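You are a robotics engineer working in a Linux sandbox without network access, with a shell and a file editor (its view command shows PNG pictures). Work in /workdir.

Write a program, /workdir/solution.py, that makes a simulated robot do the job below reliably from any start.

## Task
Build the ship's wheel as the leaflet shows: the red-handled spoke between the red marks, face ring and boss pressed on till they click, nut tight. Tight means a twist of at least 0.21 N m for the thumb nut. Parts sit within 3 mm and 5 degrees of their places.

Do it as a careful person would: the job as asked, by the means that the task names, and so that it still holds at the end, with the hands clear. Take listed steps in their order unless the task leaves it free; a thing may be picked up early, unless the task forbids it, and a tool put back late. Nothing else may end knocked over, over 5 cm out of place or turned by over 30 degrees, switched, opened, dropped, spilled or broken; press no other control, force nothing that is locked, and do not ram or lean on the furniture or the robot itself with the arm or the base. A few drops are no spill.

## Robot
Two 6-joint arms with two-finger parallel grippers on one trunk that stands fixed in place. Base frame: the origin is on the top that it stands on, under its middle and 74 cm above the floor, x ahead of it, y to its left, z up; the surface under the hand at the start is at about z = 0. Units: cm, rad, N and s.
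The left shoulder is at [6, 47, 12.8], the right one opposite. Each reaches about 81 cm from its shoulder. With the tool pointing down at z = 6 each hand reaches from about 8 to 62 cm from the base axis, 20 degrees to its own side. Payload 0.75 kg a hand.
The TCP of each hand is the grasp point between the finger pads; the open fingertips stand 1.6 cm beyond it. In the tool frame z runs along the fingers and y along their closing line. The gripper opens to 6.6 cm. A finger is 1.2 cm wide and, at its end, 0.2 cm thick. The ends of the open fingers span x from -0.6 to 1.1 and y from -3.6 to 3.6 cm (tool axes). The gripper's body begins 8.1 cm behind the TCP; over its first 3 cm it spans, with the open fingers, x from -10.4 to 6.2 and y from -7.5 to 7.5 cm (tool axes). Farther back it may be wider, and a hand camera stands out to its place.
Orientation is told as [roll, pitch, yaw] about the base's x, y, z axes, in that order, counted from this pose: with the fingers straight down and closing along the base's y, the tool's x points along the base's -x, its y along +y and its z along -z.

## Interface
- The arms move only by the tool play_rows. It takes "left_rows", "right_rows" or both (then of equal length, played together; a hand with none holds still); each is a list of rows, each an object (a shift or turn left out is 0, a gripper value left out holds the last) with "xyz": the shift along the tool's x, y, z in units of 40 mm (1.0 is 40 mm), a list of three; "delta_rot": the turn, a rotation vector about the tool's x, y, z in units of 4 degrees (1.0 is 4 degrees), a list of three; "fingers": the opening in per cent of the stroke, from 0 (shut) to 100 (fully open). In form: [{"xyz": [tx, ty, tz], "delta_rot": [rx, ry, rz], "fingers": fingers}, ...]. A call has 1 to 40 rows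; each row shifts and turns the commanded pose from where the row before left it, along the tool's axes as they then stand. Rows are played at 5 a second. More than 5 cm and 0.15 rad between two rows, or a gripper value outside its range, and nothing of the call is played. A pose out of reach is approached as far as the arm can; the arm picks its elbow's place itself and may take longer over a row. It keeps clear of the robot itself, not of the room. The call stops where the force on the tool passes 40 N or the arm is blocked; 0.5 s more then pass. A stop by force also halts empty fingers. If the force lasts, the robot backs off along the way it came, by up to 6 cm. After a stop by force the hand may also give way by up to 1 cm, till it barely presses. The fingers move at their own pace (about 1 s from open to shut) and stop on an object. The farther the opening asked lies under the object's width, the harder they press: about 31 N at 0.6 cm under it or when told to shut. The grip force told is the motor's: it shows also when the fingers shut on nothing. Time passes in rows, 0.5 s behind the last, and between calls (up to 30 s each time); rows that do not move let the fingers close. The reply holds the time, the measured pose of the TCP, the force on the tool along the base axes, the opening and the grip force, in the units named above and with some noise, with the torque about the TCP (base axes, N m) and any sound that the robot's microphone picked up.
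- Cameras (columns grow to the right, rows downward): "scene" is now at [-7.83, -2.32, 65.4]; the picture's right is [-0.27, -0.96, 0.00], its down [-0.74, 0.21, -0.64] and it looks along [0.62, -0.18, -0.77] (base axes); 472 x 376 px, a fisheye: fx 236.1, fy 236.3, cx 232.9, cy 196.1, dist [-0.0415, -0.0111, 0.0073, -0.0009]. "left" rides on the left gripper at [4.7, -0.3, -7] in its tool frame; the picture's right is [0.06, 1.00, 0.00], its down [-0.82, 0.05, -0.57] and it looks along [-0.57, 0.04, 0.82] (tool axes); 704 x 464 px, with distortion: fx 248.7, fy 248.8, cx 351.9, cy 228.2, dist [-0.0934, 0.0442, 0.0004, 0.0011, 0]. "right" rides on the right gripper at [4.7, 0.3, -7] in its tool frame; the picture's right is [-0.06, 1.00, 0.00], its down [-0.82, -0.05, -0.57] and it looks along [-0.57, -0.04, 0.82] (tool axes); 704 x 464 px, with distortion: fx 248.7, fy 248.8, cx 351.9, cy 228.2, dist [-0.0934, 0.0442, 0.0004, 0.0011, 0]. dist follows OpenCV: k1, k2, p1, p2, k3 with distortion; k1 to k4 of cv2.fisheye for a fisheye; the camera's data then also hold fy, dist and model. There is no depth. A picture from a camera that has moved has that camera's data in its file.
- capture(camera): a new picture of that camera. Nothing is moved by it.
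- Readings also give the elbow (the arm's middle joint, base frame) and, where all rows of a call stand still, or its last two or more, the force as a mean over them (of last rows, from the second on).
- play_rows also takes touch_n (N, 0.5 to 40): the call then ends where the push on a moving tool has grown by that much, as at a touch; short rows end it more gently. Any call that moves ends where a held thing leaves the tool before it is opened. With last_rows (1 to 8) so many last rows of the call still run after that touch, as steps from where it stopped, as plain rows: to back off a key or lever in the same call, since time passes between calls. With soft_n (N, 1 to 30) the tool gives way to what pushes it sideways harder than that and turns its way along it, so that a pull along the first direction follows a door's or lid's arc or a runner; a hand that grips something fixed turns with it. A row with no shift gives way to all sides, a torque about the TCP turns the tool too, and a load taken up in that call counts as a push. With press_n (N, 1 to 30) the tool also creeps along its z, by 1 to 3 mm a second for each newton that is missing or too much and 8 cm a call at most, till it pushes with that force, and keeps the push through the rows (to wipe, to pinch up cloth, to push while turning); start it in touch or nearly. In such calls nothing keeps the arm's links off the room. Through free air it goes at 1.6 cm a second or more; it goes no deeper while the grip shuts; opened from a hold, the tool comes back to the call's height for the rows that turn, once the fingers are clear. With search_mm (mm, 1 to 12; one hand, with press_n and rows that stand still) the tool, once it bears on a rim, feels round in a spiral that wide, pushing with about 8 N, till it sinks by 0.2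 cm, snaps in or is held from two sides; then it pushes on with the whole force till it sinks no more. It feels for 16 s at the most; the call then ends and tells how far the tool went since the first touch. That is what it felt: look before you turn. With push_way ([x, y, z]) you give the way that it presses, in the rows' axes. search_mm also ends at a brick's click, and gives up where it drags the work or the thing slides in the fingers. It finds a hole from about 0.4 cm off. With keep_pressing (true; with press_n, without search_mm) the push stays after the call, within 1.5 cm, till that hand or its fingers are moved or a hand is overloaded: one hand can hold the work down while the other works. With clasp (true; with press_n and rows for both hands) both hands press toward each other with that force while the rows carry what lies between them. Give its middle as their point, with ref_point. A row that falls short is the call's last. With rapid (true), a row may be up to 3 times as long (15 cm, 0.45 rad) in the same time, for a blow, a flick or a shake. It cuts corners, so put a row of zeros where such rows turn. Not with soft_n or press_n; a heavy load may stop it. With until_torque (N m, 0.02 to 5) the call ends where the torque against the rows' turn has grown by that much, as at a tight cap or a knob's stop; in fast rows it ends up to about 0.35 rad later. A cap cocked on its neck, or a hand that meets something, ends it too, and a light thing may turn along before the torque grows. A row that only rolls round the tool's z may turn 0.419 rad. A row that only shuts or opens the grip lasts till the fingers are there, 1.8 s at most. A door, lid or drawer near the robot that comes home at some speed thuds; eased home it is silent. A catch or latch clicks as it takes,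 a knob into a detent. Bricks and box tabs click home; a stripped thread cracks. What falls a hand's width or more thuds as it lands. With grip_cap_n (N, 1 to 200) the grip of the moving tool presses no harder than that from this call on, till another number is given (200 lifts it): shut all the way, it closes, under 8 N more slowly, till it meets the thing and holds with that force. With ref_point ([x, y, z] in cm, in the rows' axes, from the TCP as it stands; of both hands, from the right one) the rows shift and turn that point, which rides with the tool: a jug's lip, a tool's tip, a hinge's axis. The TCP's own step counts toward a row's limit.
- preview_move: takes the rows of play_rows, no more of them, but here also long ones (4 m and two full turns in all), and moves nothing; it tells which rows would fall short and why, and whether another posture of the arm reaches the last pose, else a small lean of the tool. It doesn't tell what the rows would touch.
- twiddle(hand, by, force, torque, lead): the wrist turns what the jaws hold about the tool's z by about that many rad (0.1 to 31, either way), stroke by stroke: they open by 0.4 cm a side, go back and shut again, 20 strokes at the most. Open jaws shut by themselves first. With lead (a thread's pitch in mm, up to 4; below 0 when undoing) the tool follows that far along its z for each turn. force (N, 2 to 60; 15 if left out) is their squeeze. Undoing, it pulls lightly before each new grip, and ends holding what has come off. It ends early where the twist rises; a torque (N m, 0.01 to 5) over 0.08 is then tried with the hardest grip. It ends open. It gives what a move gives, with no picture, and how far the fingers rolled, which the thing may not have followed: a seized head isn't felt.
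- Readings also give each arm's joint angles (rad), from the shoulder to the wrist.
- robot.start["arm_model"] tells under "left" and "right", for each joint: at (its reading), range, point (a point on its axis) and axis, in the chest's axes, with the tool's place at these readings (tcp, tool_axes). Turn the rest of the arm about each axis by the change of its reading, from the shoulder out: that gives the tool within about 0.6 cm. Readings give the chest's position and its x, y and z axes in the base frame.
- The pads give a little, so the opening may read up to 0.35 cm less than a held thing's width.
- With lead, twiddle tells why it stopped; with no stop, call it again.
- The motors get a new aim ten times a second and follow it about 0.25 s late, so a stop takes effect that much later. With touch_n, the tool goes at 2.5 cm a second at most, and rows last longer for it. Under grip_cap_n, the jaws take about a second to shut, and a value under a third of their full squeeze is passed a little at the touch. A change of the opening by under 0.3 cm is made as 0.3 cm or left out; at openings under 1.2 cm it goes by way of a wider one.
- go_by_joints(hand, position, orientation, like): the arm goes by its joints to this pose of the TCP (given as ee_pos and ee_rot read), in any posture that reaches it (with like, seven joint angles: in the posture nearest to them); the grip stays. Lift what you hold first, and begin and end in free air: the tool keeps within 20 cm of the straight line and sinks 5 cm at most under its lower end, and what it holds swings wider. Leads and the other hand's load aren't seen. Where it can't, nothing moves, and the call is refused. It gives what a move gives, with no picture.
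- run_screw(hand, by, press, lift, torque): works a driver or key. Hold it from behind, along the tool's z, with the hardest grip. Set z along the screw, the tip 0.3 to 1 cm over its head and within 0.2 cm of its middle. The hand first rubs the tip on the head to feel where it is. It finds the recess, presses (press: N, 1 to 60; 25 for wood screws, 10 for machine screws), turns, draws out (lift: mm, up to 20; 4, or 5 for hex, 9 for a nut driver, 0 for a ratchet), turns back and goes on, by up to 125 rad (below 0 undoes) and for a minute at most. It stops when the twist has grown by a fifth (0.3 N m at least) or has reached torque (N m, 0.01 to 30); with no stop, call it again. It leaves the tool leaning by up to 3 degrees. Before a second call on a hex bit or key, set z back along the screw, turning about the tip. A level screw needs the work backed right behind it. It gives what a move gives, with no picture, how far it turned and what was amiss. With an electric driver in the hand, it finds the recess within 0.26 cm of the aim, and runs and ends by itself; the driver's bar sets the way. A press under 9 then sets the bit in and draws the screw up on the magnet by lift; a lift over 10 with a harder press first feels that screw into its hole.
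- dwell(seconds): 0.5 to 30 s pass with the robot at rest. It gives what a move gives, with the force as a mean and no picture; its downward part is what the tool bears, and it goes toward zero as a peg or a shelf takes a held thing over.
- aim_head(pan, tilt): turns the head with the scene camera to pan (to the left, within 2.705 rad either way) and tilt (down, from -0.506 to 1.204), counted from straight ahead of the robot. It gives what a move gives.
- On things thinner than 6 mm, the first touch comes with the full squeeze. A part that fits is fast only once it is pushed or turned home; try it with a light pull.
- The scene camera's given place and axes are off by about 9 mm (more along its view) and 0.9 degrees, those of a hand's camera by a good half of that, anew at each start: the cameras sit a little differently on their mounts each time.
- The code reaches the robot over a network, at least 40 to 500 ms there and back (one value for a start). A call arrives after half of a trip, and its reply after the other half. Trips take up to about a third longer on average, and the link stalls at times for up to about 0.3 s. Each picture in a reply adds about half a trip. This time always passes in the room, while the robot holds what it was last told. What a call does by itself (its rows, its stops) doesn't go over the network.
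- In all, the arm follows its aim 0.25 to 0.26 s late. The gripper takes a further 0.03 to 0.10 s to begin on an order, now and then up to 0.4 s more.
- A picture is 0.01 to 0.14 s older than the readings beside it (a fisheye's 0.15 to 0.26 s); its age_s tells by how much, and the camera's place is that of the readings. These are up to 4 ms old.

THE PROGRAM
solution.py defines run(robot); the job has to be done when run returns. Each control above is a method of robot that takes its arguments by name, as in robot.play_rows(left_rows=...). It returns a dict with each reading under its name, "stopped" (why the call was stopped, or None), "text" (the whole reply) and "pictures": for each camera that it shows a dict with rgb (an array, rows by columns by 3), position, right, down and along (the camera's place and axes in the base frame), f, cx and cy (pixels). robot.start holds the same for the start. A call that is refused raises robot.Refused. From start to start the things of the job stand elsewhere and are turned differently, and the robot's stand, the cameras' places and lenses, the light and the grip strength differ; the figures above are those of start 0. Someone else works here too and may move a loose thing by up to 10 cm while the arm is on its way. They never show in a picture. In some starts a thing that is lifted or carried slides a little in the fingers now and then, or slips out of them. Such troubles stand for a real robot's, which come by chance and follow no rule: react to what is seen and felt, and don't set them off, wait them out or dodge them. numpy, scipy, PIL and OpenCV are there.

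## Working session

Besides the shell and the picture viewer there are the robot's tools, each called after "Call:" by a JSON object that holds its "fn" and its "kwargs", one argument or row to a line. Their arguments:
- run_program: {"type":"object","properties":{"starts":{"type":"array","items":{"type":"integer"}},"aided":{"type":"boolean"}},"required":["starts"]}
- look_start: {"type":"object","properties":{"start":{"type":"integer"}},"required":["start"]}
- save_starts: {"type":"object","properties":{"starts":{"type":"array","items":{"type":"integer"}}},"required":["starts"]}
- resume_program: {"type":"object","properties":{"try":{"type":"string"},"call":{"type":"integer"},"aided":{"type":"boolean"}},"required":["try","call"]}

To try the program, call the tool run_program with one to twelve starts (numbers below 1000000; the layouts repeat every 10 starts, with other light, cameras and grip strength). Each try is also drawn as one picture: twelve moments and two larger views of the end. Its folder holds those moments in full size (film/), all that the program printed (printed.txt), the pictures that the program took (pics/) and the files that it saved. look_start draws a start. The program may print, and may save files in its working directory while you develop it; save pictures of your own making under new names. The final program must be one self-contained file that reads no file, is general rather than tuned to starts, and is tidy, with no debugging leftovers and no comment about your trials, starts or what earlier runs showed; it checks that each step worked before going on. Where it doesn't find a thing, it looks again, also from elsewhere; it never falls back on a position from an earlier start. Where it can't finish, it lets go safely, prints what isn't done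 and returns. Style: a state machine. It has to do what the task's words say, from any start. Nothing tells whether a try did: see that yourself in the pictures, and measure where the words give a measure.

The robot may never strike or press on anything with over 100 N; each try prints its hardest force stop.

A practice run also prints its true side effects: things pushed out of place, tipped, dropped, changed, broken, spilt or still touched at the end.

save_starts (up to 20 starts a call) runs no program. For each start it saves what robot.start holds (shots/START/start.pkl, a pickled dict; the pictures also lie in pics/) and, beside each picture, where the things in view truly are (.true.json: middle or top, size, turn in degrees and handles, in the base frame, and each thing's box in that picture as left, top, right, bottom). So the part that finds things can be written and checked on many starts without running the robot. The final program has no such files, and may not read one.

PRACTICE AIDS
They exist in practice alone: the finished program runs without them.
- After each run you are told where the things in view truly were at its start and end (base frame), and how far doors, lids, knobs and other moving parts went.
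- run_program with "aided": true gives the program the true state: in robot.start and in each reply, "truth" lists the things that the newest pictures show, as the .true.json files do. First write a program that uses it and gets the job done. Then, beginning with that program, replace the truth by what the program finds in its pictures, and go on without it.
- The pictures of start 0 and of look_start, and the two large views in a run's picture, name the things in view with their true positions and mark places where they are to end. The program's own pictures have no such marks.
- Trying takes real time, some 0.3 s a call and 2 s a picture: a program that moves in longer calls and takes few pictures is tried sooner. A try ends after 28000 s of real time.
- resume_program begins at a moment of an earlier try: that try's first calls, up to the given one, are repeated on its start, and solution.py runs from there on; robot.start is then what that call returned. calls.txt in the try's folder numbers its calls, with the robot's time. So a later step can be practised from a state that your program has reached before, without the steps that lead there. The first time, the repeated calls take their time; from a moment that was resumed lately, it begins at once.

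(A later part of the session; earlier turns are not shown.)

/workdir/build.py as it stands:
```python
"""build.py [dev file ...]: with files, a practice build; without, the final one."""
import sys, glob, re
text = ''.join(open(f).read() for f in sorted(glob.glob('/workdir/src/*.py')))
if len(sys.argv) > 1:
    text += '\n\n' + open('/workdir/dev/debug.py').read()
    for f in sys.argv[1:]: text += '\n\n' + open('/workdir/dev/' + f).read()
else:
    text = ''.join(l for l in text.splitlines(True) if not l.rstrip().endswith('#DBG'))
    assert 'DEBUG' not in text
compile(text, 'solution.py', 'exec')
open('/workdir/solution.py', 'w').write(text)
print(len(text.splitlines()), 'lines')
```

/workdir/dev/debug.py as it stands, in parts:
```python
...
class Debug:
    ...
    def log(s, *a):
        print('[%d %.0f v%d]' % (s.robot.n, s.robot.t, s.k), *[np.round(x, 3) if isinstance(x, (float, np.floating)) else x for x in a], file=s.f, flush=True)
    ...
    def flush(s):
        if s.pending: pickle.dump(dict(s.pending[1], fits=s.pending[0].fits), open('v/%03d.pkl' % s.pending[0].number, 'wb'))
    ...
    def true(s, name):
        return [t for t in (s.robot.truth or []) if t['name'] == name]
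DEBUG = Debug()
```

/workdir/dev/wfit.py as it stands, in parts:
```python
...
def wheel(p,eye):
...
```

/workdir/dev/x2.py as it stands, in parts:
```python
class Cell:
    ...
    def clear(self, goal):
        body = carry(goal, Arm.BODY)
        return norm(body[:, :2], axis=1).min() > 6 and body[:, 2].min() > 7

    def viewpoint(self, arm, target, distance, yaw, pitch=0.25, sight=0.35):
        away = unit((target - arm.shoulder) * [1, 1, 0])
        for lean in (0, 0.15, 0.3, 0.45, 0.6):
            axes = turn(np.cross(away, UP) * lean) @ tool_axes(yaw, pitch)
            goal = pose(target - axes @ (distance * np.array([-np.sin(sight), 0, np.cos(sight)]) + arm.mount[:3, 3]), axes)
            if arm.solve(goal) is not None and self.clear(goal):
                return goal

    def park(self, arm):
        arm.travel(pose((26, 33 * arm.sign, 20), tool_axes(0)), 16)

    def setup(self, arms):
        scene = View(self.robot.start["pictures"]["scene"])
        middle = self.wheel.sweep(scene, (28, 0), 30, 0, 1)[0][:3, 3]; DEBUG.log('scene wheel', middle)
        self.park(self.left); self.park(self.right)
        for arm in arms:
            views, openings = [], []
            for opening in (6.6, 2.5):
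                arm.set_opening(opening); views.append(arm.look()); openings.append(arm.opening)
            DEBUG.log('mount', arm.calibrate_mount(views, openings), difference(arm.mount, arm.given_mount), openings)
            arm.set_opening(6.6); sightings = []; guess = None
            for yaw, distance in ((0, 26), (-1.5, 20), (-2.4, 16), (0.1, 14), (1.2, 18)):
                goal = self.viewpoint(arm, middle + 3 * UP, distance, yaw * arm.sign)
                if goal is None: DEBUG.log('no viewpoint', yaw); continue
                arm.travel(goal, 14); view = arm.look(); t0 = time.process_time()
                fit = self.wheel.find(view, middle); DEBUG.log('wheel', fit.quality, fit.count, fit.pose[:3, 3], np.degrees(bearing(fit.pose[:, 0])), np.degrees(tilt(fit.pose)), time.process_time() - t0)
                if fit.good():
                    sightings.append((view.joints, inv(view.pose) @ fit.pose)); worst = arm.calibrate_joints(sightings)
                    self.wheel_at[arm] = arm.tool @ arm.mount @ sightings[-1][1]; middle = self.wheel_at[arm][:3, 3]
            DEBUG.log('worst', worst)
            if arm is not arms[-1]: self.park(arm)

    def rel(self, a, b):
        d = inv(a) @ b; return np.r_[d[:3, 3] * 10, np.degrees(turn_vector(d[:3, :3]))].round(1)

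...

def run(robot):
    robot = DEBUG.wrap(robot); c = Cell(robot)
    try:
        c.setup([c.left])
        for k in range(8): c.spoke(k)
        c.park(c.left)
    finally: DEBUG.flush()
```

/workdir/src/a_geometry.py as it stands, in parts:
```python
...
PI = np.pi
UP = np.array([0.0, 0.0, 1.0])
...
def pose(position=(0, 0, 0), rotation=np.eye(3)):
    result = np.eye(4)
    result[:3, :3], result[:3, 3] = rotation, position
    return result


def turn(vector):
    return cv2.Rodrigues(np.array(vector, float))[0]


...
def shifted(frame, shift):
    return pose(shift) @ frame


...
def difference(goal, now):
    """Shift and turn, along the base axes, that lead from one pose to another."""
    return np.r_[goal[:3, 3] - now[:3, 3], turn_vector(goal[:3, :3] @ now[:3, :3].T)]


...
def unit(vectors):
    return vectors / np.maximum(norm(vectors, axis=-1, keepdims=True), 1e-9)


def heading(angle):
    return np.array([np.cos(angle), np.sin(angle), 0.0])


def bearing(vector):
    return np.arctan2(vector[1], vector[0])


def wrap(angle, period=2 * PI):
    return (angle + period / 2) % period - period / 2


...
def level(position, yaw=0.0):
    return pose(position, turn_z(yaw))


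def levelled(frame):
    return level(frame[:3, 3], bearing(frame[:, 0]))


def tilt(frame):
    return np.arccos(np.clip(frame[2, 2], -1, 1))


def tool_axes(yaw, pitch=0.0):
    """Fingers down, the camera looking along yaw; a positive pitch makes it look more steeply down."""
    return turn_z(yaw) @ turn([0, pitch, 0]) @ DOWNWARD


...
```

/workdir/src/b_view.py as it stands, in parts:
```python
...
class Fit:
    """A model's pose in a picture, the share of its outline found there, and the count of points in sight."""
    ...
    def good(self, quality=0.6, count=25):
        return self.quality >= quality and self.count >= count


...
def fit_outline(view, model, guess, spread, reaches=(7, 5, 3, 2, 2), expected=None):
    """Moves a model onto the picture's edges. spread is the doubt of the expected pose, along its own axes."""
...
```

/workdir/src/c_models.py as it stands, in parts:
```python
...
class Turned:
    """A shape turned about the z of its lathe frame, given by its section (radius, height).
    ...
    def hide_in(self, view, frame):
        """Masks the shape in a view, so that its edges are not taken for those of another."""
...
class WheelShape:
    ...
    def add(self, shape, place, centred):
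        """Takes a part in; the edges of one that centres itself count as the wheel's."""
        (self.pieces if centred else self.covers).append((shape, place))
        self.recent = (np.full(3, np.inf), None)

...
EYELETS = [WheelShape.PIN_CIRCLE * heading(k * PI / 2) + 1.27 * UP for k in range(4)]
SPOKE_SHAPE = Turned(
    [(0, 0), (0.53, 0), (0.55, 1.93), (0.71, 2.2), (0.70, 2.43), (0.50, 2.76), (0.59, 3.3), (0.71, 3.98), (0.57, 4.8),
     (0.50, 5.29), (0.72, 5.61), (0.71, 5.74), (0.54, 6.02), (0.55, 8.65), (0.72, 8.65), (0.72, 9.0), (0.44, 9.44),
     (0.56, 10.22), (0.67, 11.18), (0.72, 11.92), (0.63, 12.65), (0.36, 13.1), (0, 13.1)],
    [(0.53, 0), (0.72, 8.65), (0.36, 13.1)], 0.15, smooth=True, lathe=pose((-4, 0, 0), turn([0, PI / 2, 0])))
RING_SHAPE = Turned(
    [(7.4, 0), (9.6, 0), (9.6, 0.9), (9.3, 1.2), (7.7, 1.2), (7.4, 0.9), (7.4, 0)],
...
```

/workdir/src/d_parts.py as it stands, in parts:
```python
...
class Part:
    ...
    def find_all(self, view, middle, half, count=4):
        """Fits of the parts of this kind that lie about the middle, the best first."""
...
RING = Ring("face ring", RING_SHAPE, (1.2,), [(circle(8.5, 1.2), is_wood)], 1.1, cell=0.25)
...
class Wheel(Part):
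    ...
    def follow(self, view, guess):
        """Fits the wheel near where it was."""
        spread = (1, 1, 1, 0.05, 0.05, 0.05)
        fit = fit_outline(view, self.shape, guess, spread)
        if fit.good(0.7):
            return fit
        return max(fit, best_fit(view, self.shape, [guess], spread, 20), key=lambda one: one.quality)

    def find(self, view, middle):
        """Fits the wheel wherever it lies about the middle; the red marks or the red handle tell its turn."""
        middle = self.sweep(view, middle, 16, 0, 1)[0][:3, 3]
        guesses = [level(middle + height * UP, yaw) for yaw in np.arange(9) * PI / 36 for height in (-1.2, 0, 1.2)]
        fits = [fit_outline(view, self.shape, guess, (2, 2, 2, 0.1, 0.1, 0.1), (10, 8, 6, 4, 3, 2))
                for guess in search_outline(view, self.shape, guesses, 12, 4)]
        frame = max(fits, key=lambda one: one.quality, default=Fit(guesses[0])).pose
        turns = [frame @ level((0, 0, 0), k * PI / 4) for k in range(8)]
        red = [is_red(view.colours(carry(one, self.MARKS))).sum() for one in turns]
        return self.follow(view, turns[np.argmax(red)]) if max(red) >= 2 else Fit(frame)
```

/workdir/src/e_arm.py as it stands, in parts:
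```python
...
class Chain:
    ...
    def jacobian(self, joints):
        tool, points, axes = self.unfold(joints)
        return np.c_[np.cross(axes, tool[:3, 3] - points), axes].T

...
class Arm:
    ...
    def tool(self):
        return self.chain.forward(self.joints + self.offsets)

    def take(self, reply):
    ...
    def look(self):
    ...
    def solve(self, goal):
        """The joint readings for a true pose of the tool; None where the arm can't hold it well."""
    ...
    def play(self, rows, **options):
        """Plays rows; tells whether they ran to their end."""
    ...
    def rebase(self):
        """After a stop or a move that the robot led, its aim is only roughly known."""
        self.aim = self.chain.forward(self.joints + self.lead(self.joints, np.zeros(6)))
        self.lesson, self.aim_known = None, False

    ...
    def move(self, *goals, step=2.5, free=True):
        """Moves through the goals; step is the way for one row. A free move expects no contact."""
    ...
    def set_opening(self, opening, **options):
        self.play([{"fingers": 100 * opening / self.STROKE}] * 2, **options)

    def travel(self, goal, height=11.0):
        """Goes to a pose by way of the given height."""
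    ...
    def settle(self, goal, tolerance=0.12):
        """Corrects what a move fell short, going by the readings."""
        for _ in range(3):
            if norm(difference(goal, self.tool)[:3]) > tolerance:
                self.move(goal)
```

```bash
cd /workdir/runs/008_start10; cut -c1-230 log.txt | head -75
```

```text
[0 0 v0] scene wheel [20.2 -1.5  0. ]
[8 12 v2] mount 0.99 [ 0.279 -0.225  0.723 -0.012 -0.005  0.004] [6.6, 2.54]
[11 22 v3] wheel 0.893 711 [20.829 -1.055 -0.381] -116.708 0.477 1.616
[11 22 v3] calibration left [-0.    -0.352 -0.18  -0.293  0.156  0.056] [ 0.     0.    -0.005 -0.     0.     0.    21.055 -1.04  -2.035] [0. 0. 0. 0. 0. 0.]
[13 28 v4] wheel 0.9 691 [21.185 -1.152 -0.016] -116.641 0.921 1.01
[13 28 v4] calibration left [ 0.    -0.311 -0.224 -0.194  0.768 -1.92 ] [ 0.006  0.003  0.003 -0.002 -0.001 -0.001 20.913 -0.862 -2.07 ] [0.004 0.008 0.009 0.    0.003 0.001]
[15 33 v5] wheel 0.918 597 [20.89  -0.845 -0.02 ] -118.483 0.117 1.287
[15 33 v5] calibration left [ 0.    -0.387 -0.078 -0.202  0.755 -2.012] [ 0.016 -0.005 -0.01  -0.001 -0.    -0.    20.898 -0.805 -2.071] [0.012 0.011 0.011 0.    0.002 0.001]
[18 43 v6] wheel 0.895 581 [20.939 -0.784  0.036] -118.567 0.239 1.28
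[18 43 v6] calibration left [-0.    -0.362 -0.094 -0.17   0.776 -1.809] [ 0.009 -0.007 -0.008  0.    -0.    -0.    20.886 -0.792 -2.067] [0.011 0.008 0.021 0.    0.003 0.001]
[21 50 v7] wheel 0.0 0 [20.883 -0.773 -0.007] 16.727 0.156 1.434
[21 50 v7] worst 0.036
[24 59 v8] found [(np.float64(0.78), [27.3, 30.6, 2.2]), (np.float64(0.71), [27.3, 30.5, 1.6])] 1.355
[24 59 v8] grasp 0 0
[27 65 v9] hover 0.895 228 [27.385 30.879  2.617] 2.868 [0.075 0.362 0.271 0.002 0.005 0.003]
[29 68 v10] hover 0.86 229 [27.261 30.847  2.762] 2.896 [-0.134 -0.043  0.171 -0.002  0.003  0.002]
[30 70 v10] down [-0.039  0.012 -0.025 -0.003  0.     0.002]
[30 70 v10] down [-0.039  0.012 -0.025 -0.003  0.     0.002]
[31 72 v10] closed 1.24 33.0 [-0.1  0.7 -0.3  0.1 -0.2  0.2]
[33 74 v11] held 0.83 176 [ 0.4  0.1 -0.4 -0.   0.1  0. ] 1.24
[36 82 v12] high held 0.714 168 [ 0.2  0.1 -0.7  0.1  1.   0.1] wheel 0.845 355 [ 0.1  0.3 -0.2 -0.1 -0.1 -0. ] off [-0.2 -1.2 38.5 -0.2  1.3 -0.1]
[38 84 v13] low held 0.78 168 [-0.   0.1 -0.6  0.1  1.   0.1] wheel 0.82 306 [-0.1  0.   0.1 -0.   0.   0.1] off [ 0.3 -1.3 15.2  0.1  0.2 -0.2]
[40 87 v14] low held 0.737 167 [ 0.4  0.1 -0.8  0.1  1.1  0.1] wheel 0.753 312 [-0.1  0.1 -0.1  0.   0.  -0. ] off [ 0.1  0.9 15.7 -0.1  0.2 -0.1]
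[42 89 v15] low held 0.784 167 [ 0.8  0.1 -1.   0.1  1.1  0.2] wheel 0.784 306 [-0.1 -0.1  0.2 -0.   0.  -0. ] off [ 0.1  0.1 13.1 -0.2  0.1 -0.1]
[44 91 v16] seat held 0.778 167 [ 1.5  0.2 -1.7  0.1  1.   0.1] wheel 0.78 246 [-0.  -0.  -0.  -0.  -0.1 -0. ] off [ 1.1  0.3  0.2 -0.2  0.1 -0.1]
[47 96 v17] CHECK 0 0.816 0.769 [ 1.2  0.1  0.8 -0.   0.8 -0.1] [([21.1, -0.9, 3.1], 152.0, 0), ([17.3, -8.0, 2.6], 152.0, 90)]
[51 106 v18] found [(np.float64(0.92), [26.8, 42.3, 1.9]), (np.float64(0.91), [26.8, 42.1, 2.4]), (np.float64(0.86), [26.9, 38.3, 2.4]), (np.float64(0.83), [26.3, 50.2, 1.6]), (np.float64(0.81), [26.4, 49.8, 2.2]), (np.float64(0.7
[51 106 v18] grasp 0 0
[54 114 v19] hover 0.886 229 [26.844 42.182  2.611] 2.863 [ 0.113 -0.09   0.516  0.003  0.006  0.002]
[55 117 v19] down [-0.065  0.047 -0.03   0.001  0.005 -0.   ]
[55 117 v19] down [-0.065  0.047 -0.03   0.001  0.005 -0.   ]
[56 118 v19] closed 1.24 33.0 [-0.7  0.5 -0.5  0.1  0.3 -0. ]
[58 121 v20] held 0.858 176 [ 0.7  0.1 -0.3  0.   0.1 -0. ] 1.24
[61 129 v21] high held 0.802 167 [-0.7  0.1  0.2  0.1  0.5 -0.1] wheel 0.821 340 [ 0.1 -0.   0.2  0.   0.1 -0. ] off [-2.   1.7 34.9  0.   0.8 -0. ]
[63 132 v22] low held 0.879 165 [-0.8  0.1  0.6  0.1  1.1  0. ] wheel 0.779 290 [-0.3  0.2  0.  -0.   0.   0. ] off [ 0.6 -0.  15.9  0.1  0.6 -0. ]
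[65 134 v23] seat held 0.764 165 [-0.6  0.   0.4  0.1  1.8  0.1] wheel 0.717 226 [-0.2  0.3 -0.1  0.1 -0.1 -0.1] off [ 0.4 -0.4  0.6 -0.2  0.8  0.1]
[68 139 v24] CHECK 1 0.801 0.777 [ 0.2 -0.4  1.3 -0.   0.9  0.1] [([21.1, -0.9, 3.1], 152.0, 0), ([17.3, -8.0, 2.6], 152.0, 90), ([23.3, -8.5, 2.6], -163.0, 90)]
[72 149 v25] found [(np.float64(0.87), [27.0, 38.3, 2.5]), (np.float64(0.87), [26.4, 49.9, 2.2]), (np.float64(0.85), [26.3, 50.3, 1.4]), (np.float64(0.74), [26.9, 38.4, 1.5]), (np.float64(0.71), [27.1, 34.5, 2.4]), (np.float64(0.6
[72 149 v25] grasp 0 0
[75 157 v26] hover 0.878 229 [26.999 38.403  2.634] 2.859 [-0.01   0.161  0.031  0.003  0.009  0.004]
[76 160 v26] down [ 0.077  0.067 -0.035  0.     0.001 -0.003]
[76 160 v26] down [ 0.077  0.067 -0.035  0.     0.001 -0.003]
[77 161 v26] closed 1.24 33.3 [ 0.5  0.6 -0.7  0.   0.1  0.1]
[79 164 v27] held 0.8 175 [ 0.2  0.1  0.1  0.  -0.1 -0.1] 1.24
[82 172 v28] high held 0.727 165 [0.9 0.1 0.2 0.  0.7 0. ] wheel 0.844 327 [ 0.  -0.8  0.4 -0.1  0.  -0. ] off [ 1.6  1.4 37.1  0.1  0.8  0.2]
[84 174 v29] low held 0.725 167 [0.9 0.1 0.2 0.  0.6 0.1] wheel 0.785 298 [-0.   0.3 -0.2  0.  -0.  -0. ] off [ 0.1  0.3 17.   0.   0.   0. ]
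[86 176 v30] seat held 0.705 166 [0.9 0.1 0.1 0.  1.  0.2] wheel 0.77 222 [ 0.1  0.   0.3 -0.2  0.   0.1] off [ 0.5 -0.5  0.7 -0.1  0.2  0.1]
[89 182 v31] CHECK 2 0.841 0.808 [ 0.5 -0.6  1.4 -0.   0.9  0. ] [([21.1, -0.9, 3.1], 152.0, 0), ([17.3, -8.0, 2.6], 152.0, 90), ([23.3, -8.5, 2.6], -163.0, 90), ([28.1, -4.8, 2.6], -118.0, 90)]
[93 192 v32] found [(np.float64(0.92), [26.6, 46.0, 2.3]), (np.float64(0.86), [26.5, 46.3, 1.5]), (np.float64(0.85), [26.3, 50.2, 1.5]), (np.float64(0.86), [26.4, 49.8, 2.2]), (np.float64(0.73), [27.2, 34.5, 1.8]), (np.float64(0.6
[93 192 v32] grasp 0 0
[96 199 v33] hover 0.891 229 [26.645 45.948  2.591] 2.867 [ 0.079  0.012  0.253  0.002  0.005 -0.004]
[97 202 v33] down [-0.133  0.078 -0.015  0.001  0.009  0.002]
[98 204 v33] down [-0.033 -0.002  0.054  0.001 -0.    -0.001]
[99 205 v33] closed 1.24 33.0 [-0.3  0.   0.4  0.1 -0.  -0.1]
[101 208 v34] held 0.823 175 [ 0.7  0.1 -0.5  0.  -0.3 -0.3] 1.24
[104 216 v35] high held 0.695 174 [-0.2  0.1  0.6  0.1 -0.4 -0.1] wheel 0.855 324 [ 0.2 -0.3 -0.1  0.1 -0.1 -0. ] off [ 2.5  0.5 39.3  0.4 -0.2  0.2]
[106 219 v36] low held 0.768 168 [-0.1  0.1  0.8  0.1 -0.1 -0.1] wheel 0.821 291 [-0.2 -0.1 -0.   0.1  0.1  0.1] off [-0.9  0.1 14.8  0.2  0.5  0.1]
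[108 221 v37] low held 0.774 168 [-0.2  0.1  0.9  0.1 -0.2 -0. ] wheel 0.828 290 [ 0.1  0.1  0.2 -0.1 -0.1 -0. ] off [ 0.6  0.6 15.3  0.  -0.2  0. ]
[110 223 v38] seat held 0.687 166 [-0.1  0.1  1.   0.1  0.2 -0.1] wheel 0.839 218 [-0.3  0.2 -0.1  0.   0.   0. ] off [ 0.5 -0.3  0.5  0.   0.3  0. ]
[113 228 v39] CHECK 3 0.874 0.83 [ 0.4 -0.4  1.2 -0.   0.9  0.1] [([21.1, -0.9, 3.1], 152.0, 0), ([17.3, -8.0, 2.6], 152.0, 90), ([28.7, 1.3, 2.6], -73.0, 90), ([23.3, -8.5, 2.6], -163.0, 90), ([28.1, -4.8, 2.6], -118.0, 90)]
[117 238 v40] found [(np.float64(0.89), [26.4, 49.8, 2.3]), (np.float64(0.8), [27.1, 34.5, 2.5]), (np.float64(0.8), [27.1, 34.5, 2.3]), (np.float64(0.82), [26.4, 50.4, 1.2]), (np.float64(0.63), [31.9, 34.6, 1.1]), (np.float64(0.63
[117 238 v40] grasp 0 0
[120 245 v41] hover 0.852 229 [26.46  49.727  2.648] 2.847 [-0.    -0.115  0.224 -0.001  0.007  0.002]
[121 248 v41] down [-0.08   0.171 -0.05  -0.001 -0.002  0.003]
[122 250 v41] down [-0.08   0.023 -0.029  0.003  0.002 -0.002]
[123 251 v41] closed 1.24 33.3 [-0.7  0.4 -0.3 -0.1  0.1 -0.2]
[125 254 v42] held 0.841 176 [ 1.   0.1 -0.7  0.   0.  -0. ] 1.24
[128 263 v43] high held 0.72 168 [-0.2  0.1 -0.4 -0.1  0.9 -0. ] wheel 0.85 326 [ 0.3 -0.4 -0.3  0.1  0.   0. ] off [ 2.7 -1.8 39.7  0.3  0.5 -0. ]
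[130 265 v44] low held 0.804 168 [-0.3  0.1  0.1 -0.1  0.4 -0. ] wheel 0.841 289 [ 0.   0.  -0.3  0.   0.  -0.1] off [ 0.5  0.  16.2 -0.  -0.3  0.1]
[132 268 v45] seat held 0.691 165 [-0.2  0.1  0.1 -0.1  1.   0.2] wheel 0.828 227 [ 0.   0.   0.3  0.  -0.   0.1] off [ 1.  -0.6  0.7  0.   0.6  0.2]
[135 273 v46] CHECK 4 0.86 0.922 [ 0.9 -0.7  1.  -0.   0.7 -0. ] [([21.1, -0.9, 3.1], 152.0, 0), ([17.3, -8.0, 2.6], 152.0, 90), ([24.9, 6.1, 2.6], -28.0, 90), ([28.7, 1.3, 2.6], -73.0, 90), ([23.3, -8.5, 2.6], -163.0, 90), ([28.1
[139 282 v47] found [(np.float64(0.81), [27.1, 34.5, 2.5]), (np.float64(0.79), [27.2, 34.4, 2.2]), (np.float64(0.74), [27.5, 26.8, 2.4]), (np.float64(0.61), [32.1, 34.6, 2.3]), (np.float64(0.6), [31.9, 34.6, 1.0]), (np.float64(0.6
[139 282 v47] grasp 3.142 0
[142 293 v48] hover 0.846 182 [27.1   34.578  2.551] 2.888 [-0.038  0.108 -0.044  0.003  0.005  0.005]
[143 296 v48] down [-0.118  0.067  0.01   0.002  0.002 -0.004]
```

View /workdir/runs/008_start10/film.png

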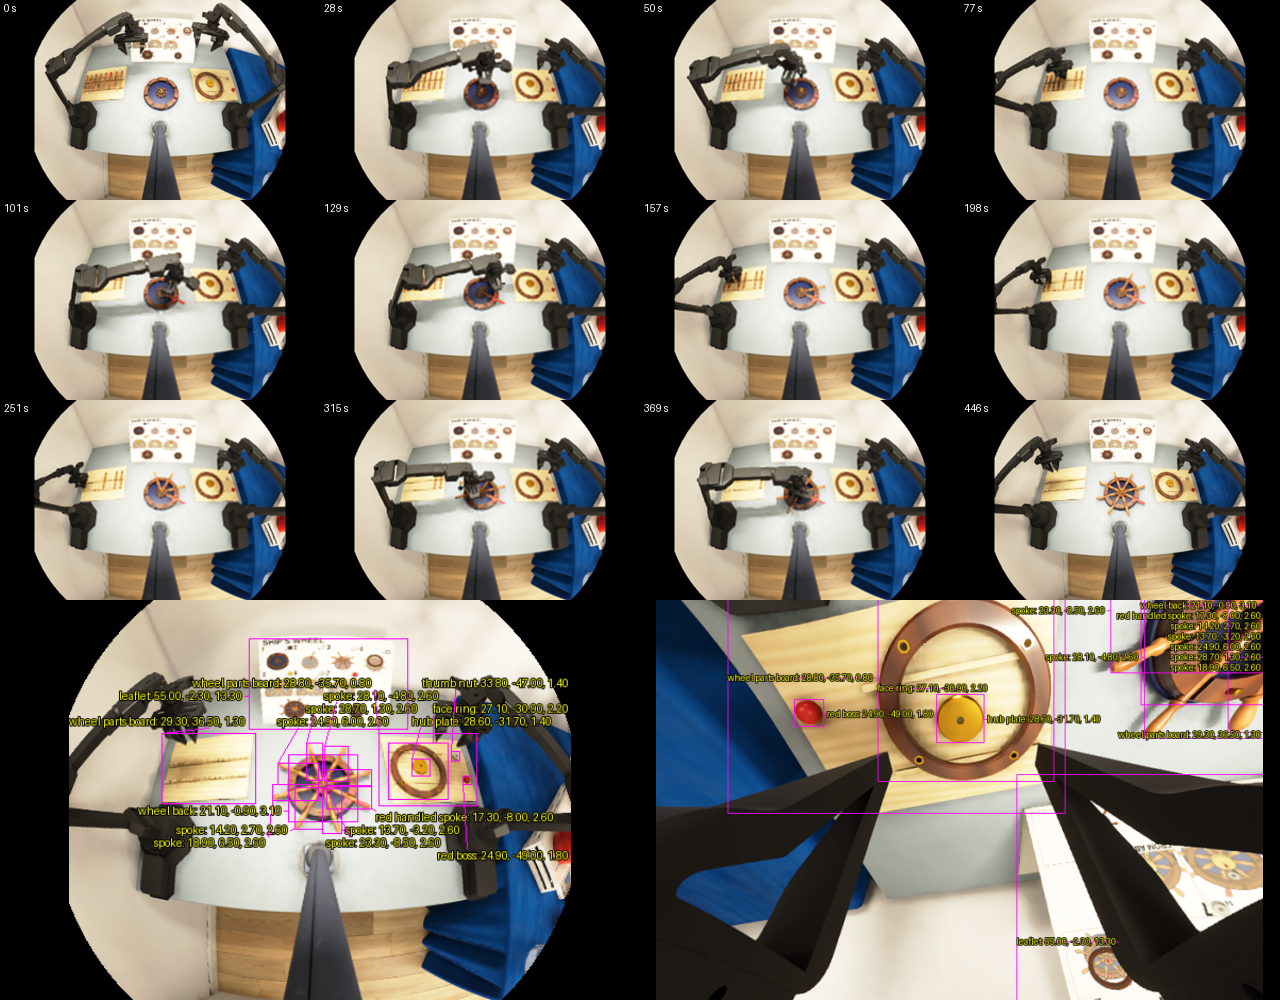

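```bash
cd /workdir; python3 - <<'E'
s=open('src/d_parts.py').read()
s=s.replace('def find(self, view, middle):','def find(self, view, middle, yaw=None):')
s=s.replace('''        return self.follow(view, turns[np.argmax(red)]) if max(red) >= 2 else Fit(frame)
''','''        if max(red) >= 2:
            return self.follow(view, turns[np.argmax(red)])
        if yaw is not None:
            return self.follow(view, min(turns, key=lambda one: abs(wrap(bearing(one[:, 0]) - yaw))))
        return Fit(frame)
''')
open('src/d_parts.py','w').write(s)
s=open('src/c_models.py').read()
old=s[s.index('SPOKE_SHAPE = '):s.index('RING_SHAPE = ')]
sec=[(0, 0), (0.53, 0), (0.55, 1.93), (0.71, 2.2), (0.70, 2.43), (0.50, 2.76), (0.59, 3.3), (0.71, 3.98), (0.57, 4.8),(0.50, 5.29), (0.72, 5.61), (0.71, 5.74), (0.54, 6.02), (0.55, 8.65), (0.72, 8.65), (0.72, 9.0), (0.44, 9.44),(0.56, 10.22), (0.67, 11.18), (0.72, 11.92), (0.63, 12.65), (0.36, 13.1), (0, 13.1)]
import textwrap
sec=[(round(r*1.012,2) or 0,round(z*1.012,2) or 0) for r,z in sec]
new='SPOKE_SHAPE = Turned(\n'+textwrap.fill(str(sec).replace(', ',',_').replace('),_','), '),116,initial_indent='    ',subsequent_indent='     ').replace('_',' ')+',\n    [(0.54, 0), (0.73, 8.75), (0.36, 13.26)], 0.15, smooth=True, lathe=pose((-4.03, 0, 0), turn([0, PI / 2, 0])))\n'
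s=s.replace(old,new); open('src/c_models.py','w').write(s)
s=open('dev/x2.py').read()
s=s.replace("fit = self.wheel.find(view, middle);","fit = self.wheel.find(view, middle, guess); guess = bearing(fit.pose[:, 0]) if fit.good() else guess;")
s=s[:s.index('def run(robot)')]
open('dev/x2.py','w').write(s)
E
cat > dev/x3.py <<'E'
def resumed(robot, start):
    old = pickle.load(open(f'/workdir/shots/{start}/start.pkl', 'rb'))
    if not robot.start.get('left_ee_pos') : robot.start.update(robot.dwell(seconds=.5))
    robot.start = {**old, **{k: v for k, v in robot.start.items() if k != 'pictures'}}
def save(c, name): 
    pickle.dump(({a.side: {k: v for k, v in a.__dict__.items() if k not in ('robot', 'chain')} for a in (c.left, c.right)}, {a.side: w for a, w in c.wheel_at.items()}), open(name + '.pkl', 'wb')); DEBUG.log('SAVED', name)
def load(c, path):
    A, W = pickle.load(open(path, 'rb'))
    for a in (c.left, c.right): a.__dict__.update(A[a.side]); c.wheel_at[a] = W[a.side]
def ring(self):
    arm, eye, part = self.right, self.left, RING
    arm.set_opening(6.6); target = np.array([31, -35, 2.])
    arm.travel(self.viewpoint(arm, target, 28, 0)); view = arm.look(); t0 = time.process_time()
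    fits = part.find_all(view, target, 20, 2); DEBUG.log('found', [(f.quality.round(2), f.pose[:3, 3].round(1).tolist()) for f in fits], time.process_time() - t0)
    at = levelled(fits[0].pose); options = []
    for j in range(4):
        for k in range(4):
            for flip in (PI / 2, -PI / 2):
                G = level((0, 0, 0), j * PI / 2) @ pose((8.5, 0, 1.65), tool_axes(flip)); place = level(3.45 * UP, PI / 8 + k * PI / 2)
                goals = [shifted(f @ G, h * UP) for f in (at, self.wheel_at[arm] @ place) for h in (0, 6)]; qs = [arm.solve(g) for g in goals]
                if all(q is not None for q in qs) and all(self.clear(g) for g in goals):
                    options.append((abs(wrap(bearing(goals[0][:, 0]) - bearing(goals[2][:, 0]))) + .3 * goals[2][1, 3], j, k, flip, G, place))
    _, j, k, flip, G, place = min(options, key=lambda o: o[0]); DEBUG.log('grasp', j, k, flip)
    g = at @ G; yaw = bearing(-g[:, 0])
    arm.travel(self.viewpoint(arm, at[:3, 3], 21, yaw)); view = arm.look(); fit = part.fit(view, [at], (1, 1, 1, .03, .03, .1), 12); at = levelled(fit.pose); DEBUG.log('near', fit.quality, fit.count, fit.pose[:3, 3], np.degrees(tilt(fit.pose)))
    arm.travel(shifted(at @ G, 4 * UP)); arm.set_opening(4.4)
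    for i in range(3):
        view = arm.look(); fit = fit_outline(view, part.shape, at, (.2, .2, .1, .002, .002, .005), (3, 2, 2)); DEBUG.log('hover', fit.quality, fit.count, self.rel(at, fit.pose))
        e = difference(shifted(at @ G, 4 * UP), arm.tool)
        if norm(e[:2]) < .2 and abs(e[5]) < .03: break
        arm.move(shifted(at @ G, 4 * UP))
    arm.move(at @ G, step=1); arm.settle(at @ G); DEBUG.log('down', difference(at @ G, arm.tool))
    arm.set_opening(0); held = inv(arm.tool) @ at; DEBUG.log('closed', arm.opening, arm.reply['right_grip_force'], self.rel(inv(G), held))
    arm.move(shifted(arm.tool, 5 * UP), step=1); view = arm.look()
    fit = fit_outline(view, part.shape, arm.tool @ held, (.3, .3, .3, .05, .05, .05)); DEBUG.log('held', fit.quality, fit.count, self.rel(arm.tool @ held, fit.pose), arm.opening, DEBUG.true('face ring'))
    W = self.wheel_at[eye][:3, 3]
    axes = turn([-.5, 0, 0]) @ tool_axes(0, .25); post = pose(W + 4 * UP - axes @ (24 * np.array([-np.sin(.3), 0, np.cos(.3)]) + eye.mount[:3, 3]), axes)
    eye.set_opening(6.6); eye.travel(post, 16); view = eye.look(); w = self.wheel.follow(view, self.wheel_at[eye]); DEBUG.log('observer', w.quality, w.count, self.rel(self.wheel_at[eye], w.pose)); self.wheel_at[eye] = w.pose
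    goal = lambda h: self.wheel_at[arm] @ shifted(place, h * UP) @ inv(held)
    def observe(tag):
        nonlocal held
        arm.look(); view = eye.look(); guess = self.wheel_at[eye] @ inv(self.wheel_at[arm]) @ arm.tool @ held
        fit = part.fit(view, [guess], (1, 1, 1, .1, .1, .1), 12); part.shape.hide_in(view, fit.pose)
        w = fit_outline(view, self.wheel.shape, self.wheel_at[eye], (.1, .1, .1, .003, .003, .01), (3, 2, 2)); off = self.rel(w.pose @ place, fit.pose)
        new = inv(arm.tool) @ self.wheel_at[arm] @ inv(w.pose) @ fit.pose
        DEBUG.log(tag, 'ring', fit.quality, fit.count, self.rel(held, new), 'wheel', w.quality, w.count, self.rel(self.wheel_at[eye], w.pose), 'off', off, DEBUG.true('face ring'))
        if fit.good(.5): held = new
        return off
    arm.travel(goal(4)); observe('high'); arm.move(goal(1.4), step=1)
    for i in range(6):
        e = observe('low')
        if norm(e[:2]) < .7 and abs(e[5]) < .3 and norm(e[3:5]) < .7: break
        arm.move(goal(1.4))
    save(self, 'hover')
    arm.move(goal(.2), step=.3, free=False); observe('seat')
    for f in (8, 18, 28):
        arm.play([{}] * 12, press_n=f); DEBUG.log(arm.reply['text']); arm.rebase(); observe('press %d' % f)
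def run(robot):
    robot = DEBUG.wrap(robot); resumed(robot, 10); c = Cell(robot)
    for k in range(8): c.wheel.shape.add(SPOKE_SHAPE, level(5.33 * heading(k * PI / 4) + 2.83 * UP, k * PI / 4), False)
    try:
        c.setup([c.left, c.right]); save(c, 'calibrated')
        ring(c); save(c, 'end')
    finally: DEBUG.flush()
E
python3 build.py x2.py x3.py; tail -3 runs/008_start10/calls.txt | cut -c1-200; tail -2 runs/008_start10/mycalls.txt | cut -c1-200
```

```text
1096 lines
217 438.2 s capture
218 441.4 s play_rows
219 446.3 s play_rows
218 441.4 play_rows {'left_rows': 10} [16.06, -2.54, 15.76] F [-0.8, 1.7, -1.7] M [-0.22, -0.03, -0.03] 2.82 0.0 
219 446.3 play_rows {'left_rows': 20} [26.17, 32.77, 19.68] F [-1.7, -0.5, -1.9] M [-0.13, -0.16, 0.01] 2.82 0.1 
```

Call:
{"fn": "resume_program", "kwargs": {
  "try": "008_start10",
  "call": 219,
  "aided": true
}}

```text
start 10: the program ran to its end; ended at 602 s after 75 calls; force stops 0; side effects: wheel back is still touched; wheel ring is still touched; picture: runs/009_start10/film.png
truly, at the start (base frame, cm): wheel back middle [21.1, -0.9, 3.1], turned 152.0 degrees; red handled spoke middle [30.1, 30.9, 2.3], turned -87.0 degrees; spoke middle [30.3, 27.1, 2.3], turned -87.0 degrees; spoke middle [30.5, 23.3, 2.3], turned -87.0 degrees; spoke middle [29.2, 49.8, 2.3], turned -87.0 degrees; spoke middle [29.4, 46.0, 2.3], turned -87.0 degrees; spoke middle [29.5, 42.3, 2.3], turned -87.0 degrees; spoke middle [29.7, 38.5, 2.3], turned -87.0 degrees; spoke middle [29.9, 34.7, 2.3], turned -87.0 degrees; hub plate middle [28.6, -31.7, 1.4], turned -88.0 degrees; face ring middle [27.1, -30.9, 2.2], turned 16.0 degrees; thumb nut middle [33.8, -47.0, 1.4], turned -88.0 degrees;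 red boss middle [24.9, -49.0, 1.8], turned 179.0 degrees; leaflet middle [55.0, -2.3, 13.3], turned -91.0 degrees; wheel parts board middle [29.3, 36.6, 1.3], turned -87.0 degrees; wheel parts board middle [28.8, -35.7, 0.8], turned -88.0 degrees
truly, at the end (base frame, cm): wheel back middle [21.1, -0.9, 3.1], turned 152.0 degrees; red handled spoke middle [17.3, -8.0, 2.6], turned 152.0 degrees; spoke middle [14.2, 2.7, 2.6], turned 61.0 degrees; spoke middle [13.7, -3.2, 2.6], turned 107.0 degrees; spoke middle [24.9, 6.1, 2.6], turned -28.0 degrees; spoke middle [28.7, 1.3, 2.6], turned -73.0 degrees; spoke middle [23.4, -8.5, 2.6], turned -163.0 degrees; spoke middle [28.1, -4.7, 2.6], turned -118.0 degrees; spoke middle [18.9, 6.5, 2.6], turned 16.0 degrees; hub plate middle [28.6, -31.7, 1.4], turned -88.0 degrees; face ring middle [21.1, -0.9, 4.1], turned -29.0 degrees; thumb nut middle [33.8, -47.0, 1.4], turned -88.0 degrees; red boss middle [24.8, -49.0, 1.8], turned 179.0 degrees; wheel parts board middle [28.8, -35.7, 0.8], turned -88.0 degrees; leaflet middle [55.0, -2.3, 13.3], turned -91.0 degrees; wheel parts board middle [29.3, 36.5, 1.3], turned -87.0 degrees
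```

```bash
cd /workdir/runs/009_start10; grep -v calibration log.txt | sed -e "s/'name': 'face ring', //; s/'size': [^]]*], //; s/'foot_top_z'/z/" | cut -c1-330; tail -12 mycalls.txt | cut -c1-300; cd /workdir; python3 dev/show.py 009 7 14 19 $(ls runs/009*/v/*.jpg | tail -1 | sed 's/.*\/0*//; s/.jpg//')
```

```text
[0 446 v0] scene wheel [20.2 -1.5  0. ]
[8 455 v2] mount 0.995 [ 0.276 -0.226  0.73  -0.012 -0.005  0.004] [6.6, 2.45]
[11 464 v3] wheel 0.859 632 [20.829 -1.038 -0.394] -116.714 0.483 1.379
[13 471 v4] wheel 0.913 598 [21.119 -1.209 -0.001] -116.674 0.892 1.096
[15 475 v5] wheel 0.917 541 [20.879 -0.906 -0.031] -118.504 0.168 1.02
[18 485 v6] wheel 0.894 518 [20.944 -0.816  0.04 ] -118.609 0.143 1.514
[21 493 v7] wheel 0.921 593 [20.861 -0.794  0.006] -118.332 0.051 1.376
[21 493 v7] worst 0.053
[27 505 v9] mount 0.975 [-0.352 -0.175 -0.162  0.001 -0.002 -0.006] [6.6, 2.54]
[30 514 v10] wheel 0.896 589 [22.372 -2.202 -0.571] -113.595 2.71 2.092
[32 522 v11] wheel 0.861 588 [21.168 -1.08   0.076] -113.504 1.259 1.113
[34 527 v12] wheel 0.9 520 [21.362 -0.528 -0.015] -116.686 0.29 1.068
[37 536 v13] wheel 0.89 483 [21.417 -0.513  0.046] -116.78 0.219 0.993
[40 544 v14] wheel 0.888 552 [21.332 -0.547 -0.02 ] -116.781 0.166 1.833
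[40 544 v14] worst 0.049
[40 544 v14] SAVED calibrated
[43 553 v15] found [(np.float64(0.8), [27.5, -30.3, 1.8])] 0.193
[43 553 v15] grasp 3 1 1.571
[45 558 v16] near 0.811 444 [ 27.611 -30.374   1.808] 0.149
[48 563 v17] hover 0.921 165 [-0.5 -0.5  0.  -0.  -0.  -0. ]
[50 567 v17] down [-0.088  0.049  0.028  0.     0.002  0.002]
[51 569 v17] closed 2.01 33.4 [ 0.   0.3  0.1 -0.  -0.   0.1]
[53 572 v18] held 0.488 84 [-3.4 -0.5  2.1 -0.2  3.7 -0.1] 2.01 [{'centre': [27.0, -31.0, 6.6], 'yaw': 16.0, 'tilt': 1, z: [5.9, 7.4]}]
[56 577 v19] observer 0.871 603 [ 0.7  0.9  0.1  0.3 -0.2  0. ]
[60 584 v21] high ring 0.839 498 [-0.6 -1.2 -4.  -0.3  0.2 -0.2] wheel 0.889 387 [ 0.3  0.2 -0.3 -0.   0.  -0. ] off [-0.7 -1.6 34.5 -0.5  0.2 -0.1] [{'centre': [21.0, -1.1, 7.3], 'yaw': -28.0, 'tilt': 0, z: [6.6, 8.0]}]
[63 587 v23] low ring 0.856 514 [-0.2  0.1  0.3 -0.1  0.   0.1] wheel 0.871 263 [ 0.3  0.1 -0.5 -0.   0.  -0.1] off [ 0.1  0.3 12.8 -0.2 -0.   0.2] [{'centre': [21.1, -1.0, 5.1], 'yaw': -28.0, 'tilt': 0, z: [4.5, 5.7]}]
[63 587 v23] SAVED hover
[66 590 v25] seat ring 0.807 514 [-0.  -0.1 -0.3  0.3 -0.   0. ] wheel 0.878 205 [ 0.1  0.1 -0.2  0.   0.   0. ] off [ 0.1  0.9  2.3  0.3  0.  -0.2] [{'centre': [21.1, -0.9, 4.1], 'yaw': -29.0, 'tilt': 0, z: [3.4, 4.7]}]
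[67 594 v25] time: 593.8
left_ee_pos: [23.29, 7.41, 18.44]
left_ee_rot: [-0.51, 0.227, -0.089]
left_ft_force: [1.1, -0.1, 0.2]
left_mean force: [0.24, -0.68, 0.22]
left_moment: [0.02, 0.08, -0.03]
left_opening: 6.6
left_grip_force: 0.1
left_joint angles: [0.941, 0.075, 0.0, 1.726, 0.546, 1.131, 0.726]
left_elbow: [10.81, 40.41, 42.29]
right_ee_pos: [21.12, -9.89, 5.18]
right_ee_rot: [-0.044, -0.023, -0.005]
right_ft_force: [0.8, -0.5, 10.5]
right_mean force: [0.68, -0.27, 10.02]
right_moment: [0.01, 0.05, 0.02]
right_opening: 2.01
right_grip_force: 33.4
right_joint angles: [1.203, 0.298, 0.0, 1.78, -0.042, 1.096, 1.227]
right_elbow: [11.21, -33.5, 39.7]
right joints allow a turn about the tool's z of: [1.745, -4.189]
chest position: [-0.01, -0.01, 12.79]
chest axes: [[1.0, 0.0, 0.0001], [0.0, 1.0, 0.0], [-0.0001, 0.0, 1.0]]
head pan, tilt: [0.002, 1.201]
[69 594 v27] press 8 ring 0.827 514 [-0.3  0.1  1.   0.5 -0.   0. ] wheel 0.868 204 [ 0.2  0.1 -0.2 -0.   0.  -0. ] off [-0.   1.   2.6  0.9 -0.  -0.1] [{'centre': [21.1, -0.9, 4.1], 'yaw': -29.0, 'tilt': 1, z: [3.3, 4.9]}]
[70 598 v27] time: 597.5
left_ee_pos: [23.29, 7.41, 18.44]
left_ee_rot: [-0.51, 0.227, -0.089]
left_ft_force: [-0.3, -0.3, 0.0]
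left_mean force: [0.36, -0.48, -0.05]
left_moment: [0.08, 0.1, -0.03]
left_opening: 6.6
left_grip_force: 0.0
left_joint angles: [0.941, 0.075, 0.0, 1.726, 0.546, 1.131, 0.726]
left_elbow: [10.81, 40.41, 42.29]
right_ee_pos: [21.12, -9.89, 5.17]
right_ee_rot: [-0.035, -0.026, -0.005]
right_ft_force: [-0.7, -3.1, 20.2]
right_mean force: [-0.09, -2.2, 18.73]
right_moment: [-0.22, 0.18, 0.04]
right_opening: 2.01
right_grip_force: 33.2
right_joint angles: [1.203, 0.293, 0.0, 1.789, -0.042, 1.084, 1.227]
right_elbow: [11.23, -33.59, 39.79]
right joints allow a turn about the tool's z of: [1.745, -4.189]
chest position: [-0.01, -0.01, 12.79]
chest axes: [[1.0, 0.0, 0.0001], [0.0, 1.0, -0.0001], [-0.0001, 0.0001, 1.0]]
head pan, tilt: [0.002, 1.201]
[72 598 v29] press 18 ring 0.833 514 [ 0.  -0.  -0.8 -0.3  0.3 -0. ] wheel 0.859 206 [ 0.1 -0.1 -0.3 -0.   0.   0. ] off [-0.   1.1  2.8  1.1  0.1 -0.1] [{'centre': [21.1, -0.9, 4.1], 'yaw': -29.0, 'tilt': 1, z: [3.3, 4.9]}]
[73 601 v29] time: 601.3
left_ee_pos: [23.3, 7.4, 18.45]
left_ee_rot: [-0.51, 0.227, -0.089]
left_ft_force: [0.9, -0.2, -1.3]
left_mean force: [0.36, -0.45, 0.07]
left_moment: [0.01, 0.05, 0.02]
left_opening: 6.6
left_grip_force: 0.1
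left_joint angles: [0.941, 0.075, 0.0, 1.726, 0.546, 1.131, 0.726]
left_elbow: [10.81, 40.41, 42.29]
right_ee_pos: [21.17, -9.91, 4.78]
right_ee_rot: [-0.024, -0.029, -0.005]
right_ft_force: [-4.7, -12.3, 32.0]
right_mean force: [-3.04, -9.63, 28.27]
right_moment: [-0.48, 0.31, 0.06]
right_opening: 2.01
right_grip_force: 33.5
right_joint angles: [1.201, 0.293, 0.0, 1.805, -0.042, 1.056, 1.225]
right_elbow: [11.23, -33.59, 39.79]
right joints allow a turn about the tool's z of: [1.745, -4.189]
chest position: [-0.01, -0.01, 12.79]
chest axes: [[1.0, 0.0, 0.0002], [0.0, 1.0, -0.0001], [-0.0002, 0.0001, 1.0]]
head pan, tilt: [0.002, 1.201]
[75 601 v31] press 28 ring 0.811 514 [-0.5 -0.1  2.9 -0.7  0.3  0.1] wheel 0.868 205 [ 0.  -0.2 -0.4 -0.   0.  -0. ] off [-0.   1.1  2.9  1.1  0.1 -0.1] [{'centre': [21.1, -0.9, 4.1], 'yaw': -29.0, 'tilt': 1, z: [3.3, 5.0]}]
[75 601 v31] SAVED end
64 590.0 play_rows {'right_rows': 7} [21.14, -9.89, 5.28] F [0.9, 1.3, 7.6] M [-0.09, -0.01, 0.05] 2.01 33.5 
65 590.0 capture {'camera': 'right'} 
66 590.0 capture {'camera': 'left'} 
67 593.8 play_rows {'right_rows': 12, 'press_n': 8} [21.12, -9.89, 5.18] F [0.8, -0.5, 10.5] M [0.01, 0.05, 0.02] 2.01 33.4 
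68 593.8 capture {'camera': 'right'} 
69 593.8 capture {'camera': 'left'} 
70 597.5 play_rows {'right_rows': 12, 'press_n': 18} [21.12, -9.89, 5.17] F [-0.7, -3.1, 20.2] M [-0.22, 0.18, 0.04] 2.01 33.2 
71 597.5 capture {'camera': 'right'} 
72 597.5 capture {'camera': 'left'} 
73 601.3 play_rows {'right_rows': 12, 'press_n': 28} [21.17, -9.91, 4.78] F [-4.7, -12.3, 32.0] M [-0.48, 0.31, 0.06] 2.01 33.5 
74 601.3 capture {'camera': 'right'} 
75 601.3 capture {'camera': 'left'} 
```

View /workdir/tmp/m.png

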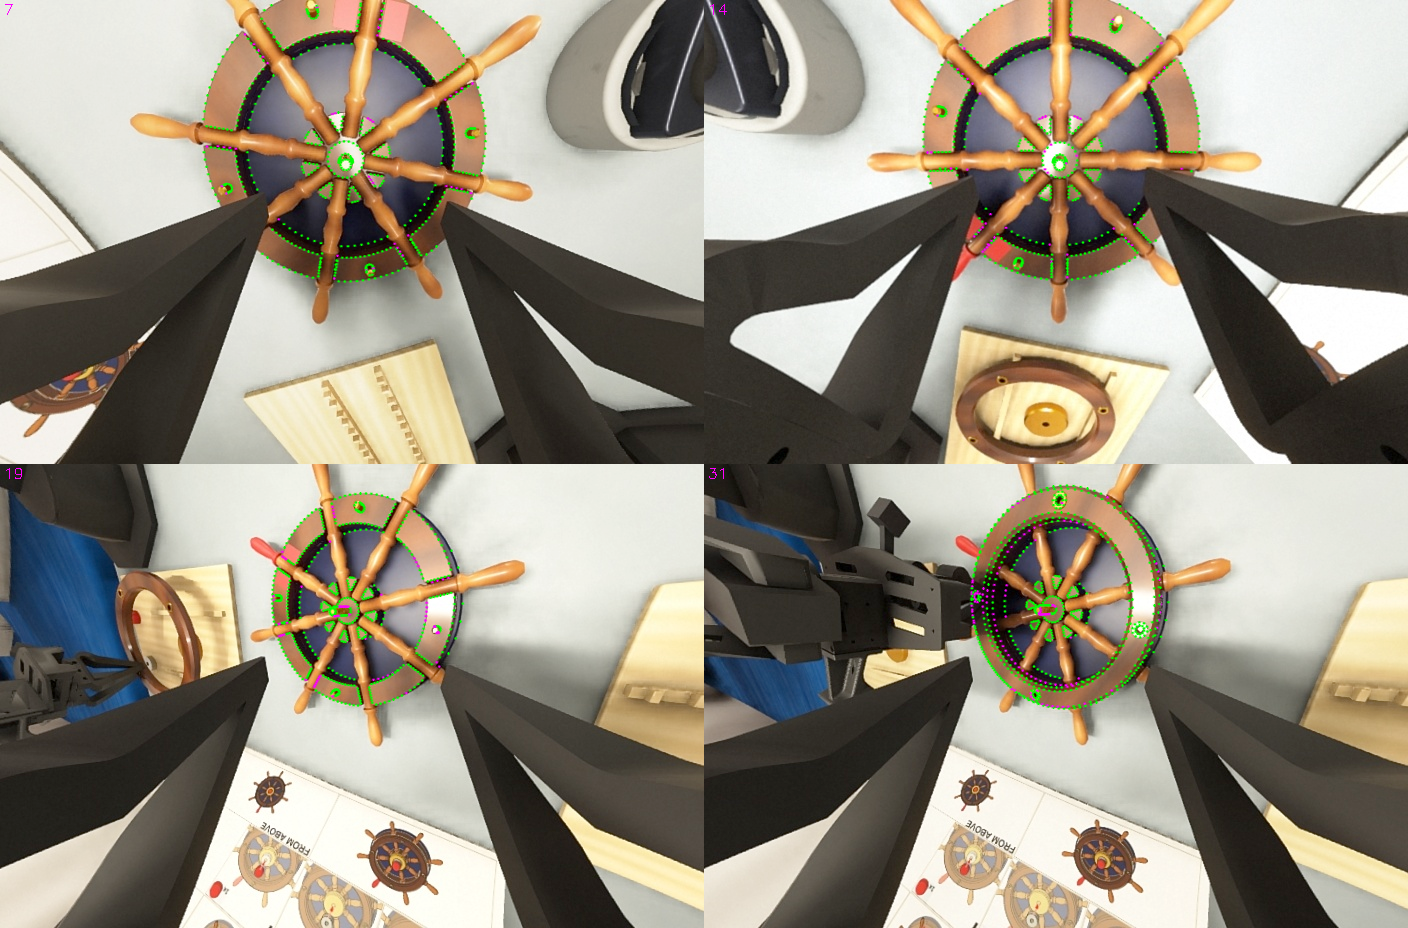

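```bash
cd /workdir; cat > dev/x4.py <<'E'
K = np.array([97., 69, 100, 30, 40, 10])
def way(arm):
    J = arm.chain.jacobian(arm.joints)[:3]; return (arm.tool[:3, :3].T @ unit(-(J / K) @ J.T @ UP)).tolist()
def run(robot):
    robot = DEBUG.wrap(robot); resumed(robot, 10); c = Cell(robot); load(c, '/workdir/runs/009_start10/end.pkl'); L, R = c.left, c.right
    for k in range(8): c.wheel.shape.add(SPOKE_SHAPE, level(5.33 * heading(k * PI / 4) + 2.83 * UP, k * PI / 4), False)
    place = level(3.45 * UP, PI / 8)
    def check(tag):
        view = L.look(); fit = RING.fit(view, [c.wheel_at[L] @ place], (1, 1, 1, .1, .1, .1), 12); RING.shape.hide_in(view, fit.pose)
        w = fit_outline(view, c.wheel.shape, c.wheel_at[L], (.1, .1, .1, .003, .003, .01), (3, 2, 2))
        DEBUG.log(tag, fit.quality, w.quality, c.rel(w.pose @ place, fit.pose), DEBUG.true('face ring'))
    try:
        post = L.tool
        R.move(R.tool, free=False); R.set_opening(4.2); R.move(shifted(R.tool, 4 * UP), step=1); check('released')
        for a in (R, L):
            a.set_opening(0); g = pose(c.wheel_at[a][:3, 3] + [0, 8.5 * a.sign, 4.9 + 1.6], tool_axes(0))
            a.travel(shifted(g, 1 * UP)); a.settle(shifted(g, 1 * UP)); a.look(); a.move(g, step=.5, free=False)
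        R.play([{}] * 12, press_n=18, keep_pressing=True, push_way=way(R)); DEBUG.log(way(R), R.reply['right_mean force'])
        for f in (5, 10, 15, 20):
            L.play([{}] * 10, press_n=f, push_way=way(L)); DEBUG.log(f, L.reply['left_ee_pos'], L.reply['left_mean force'], L.reply['right_ee_pos'], L.reply['right_mean force'])
        for a in (L, R):
            a.take(L.reply); a.rebase(); a.move(shifted(a.tool, 5 * UP), step=1); DEBUG.log(a.reply[a.side + '_ee_pos'], a.reply[a.side + '_ft_force'])
        c.park(R); L.set_opening(6.6); L.travel(post); check('pressed'); save(c, 'end')
    finally: DEBUG.flush()
E
python3 build.py x2.py x3.py x4.py; tail -1 runs/009_start10/calls.txt
```

```text
1122 lines
294 601.7 s capture
```

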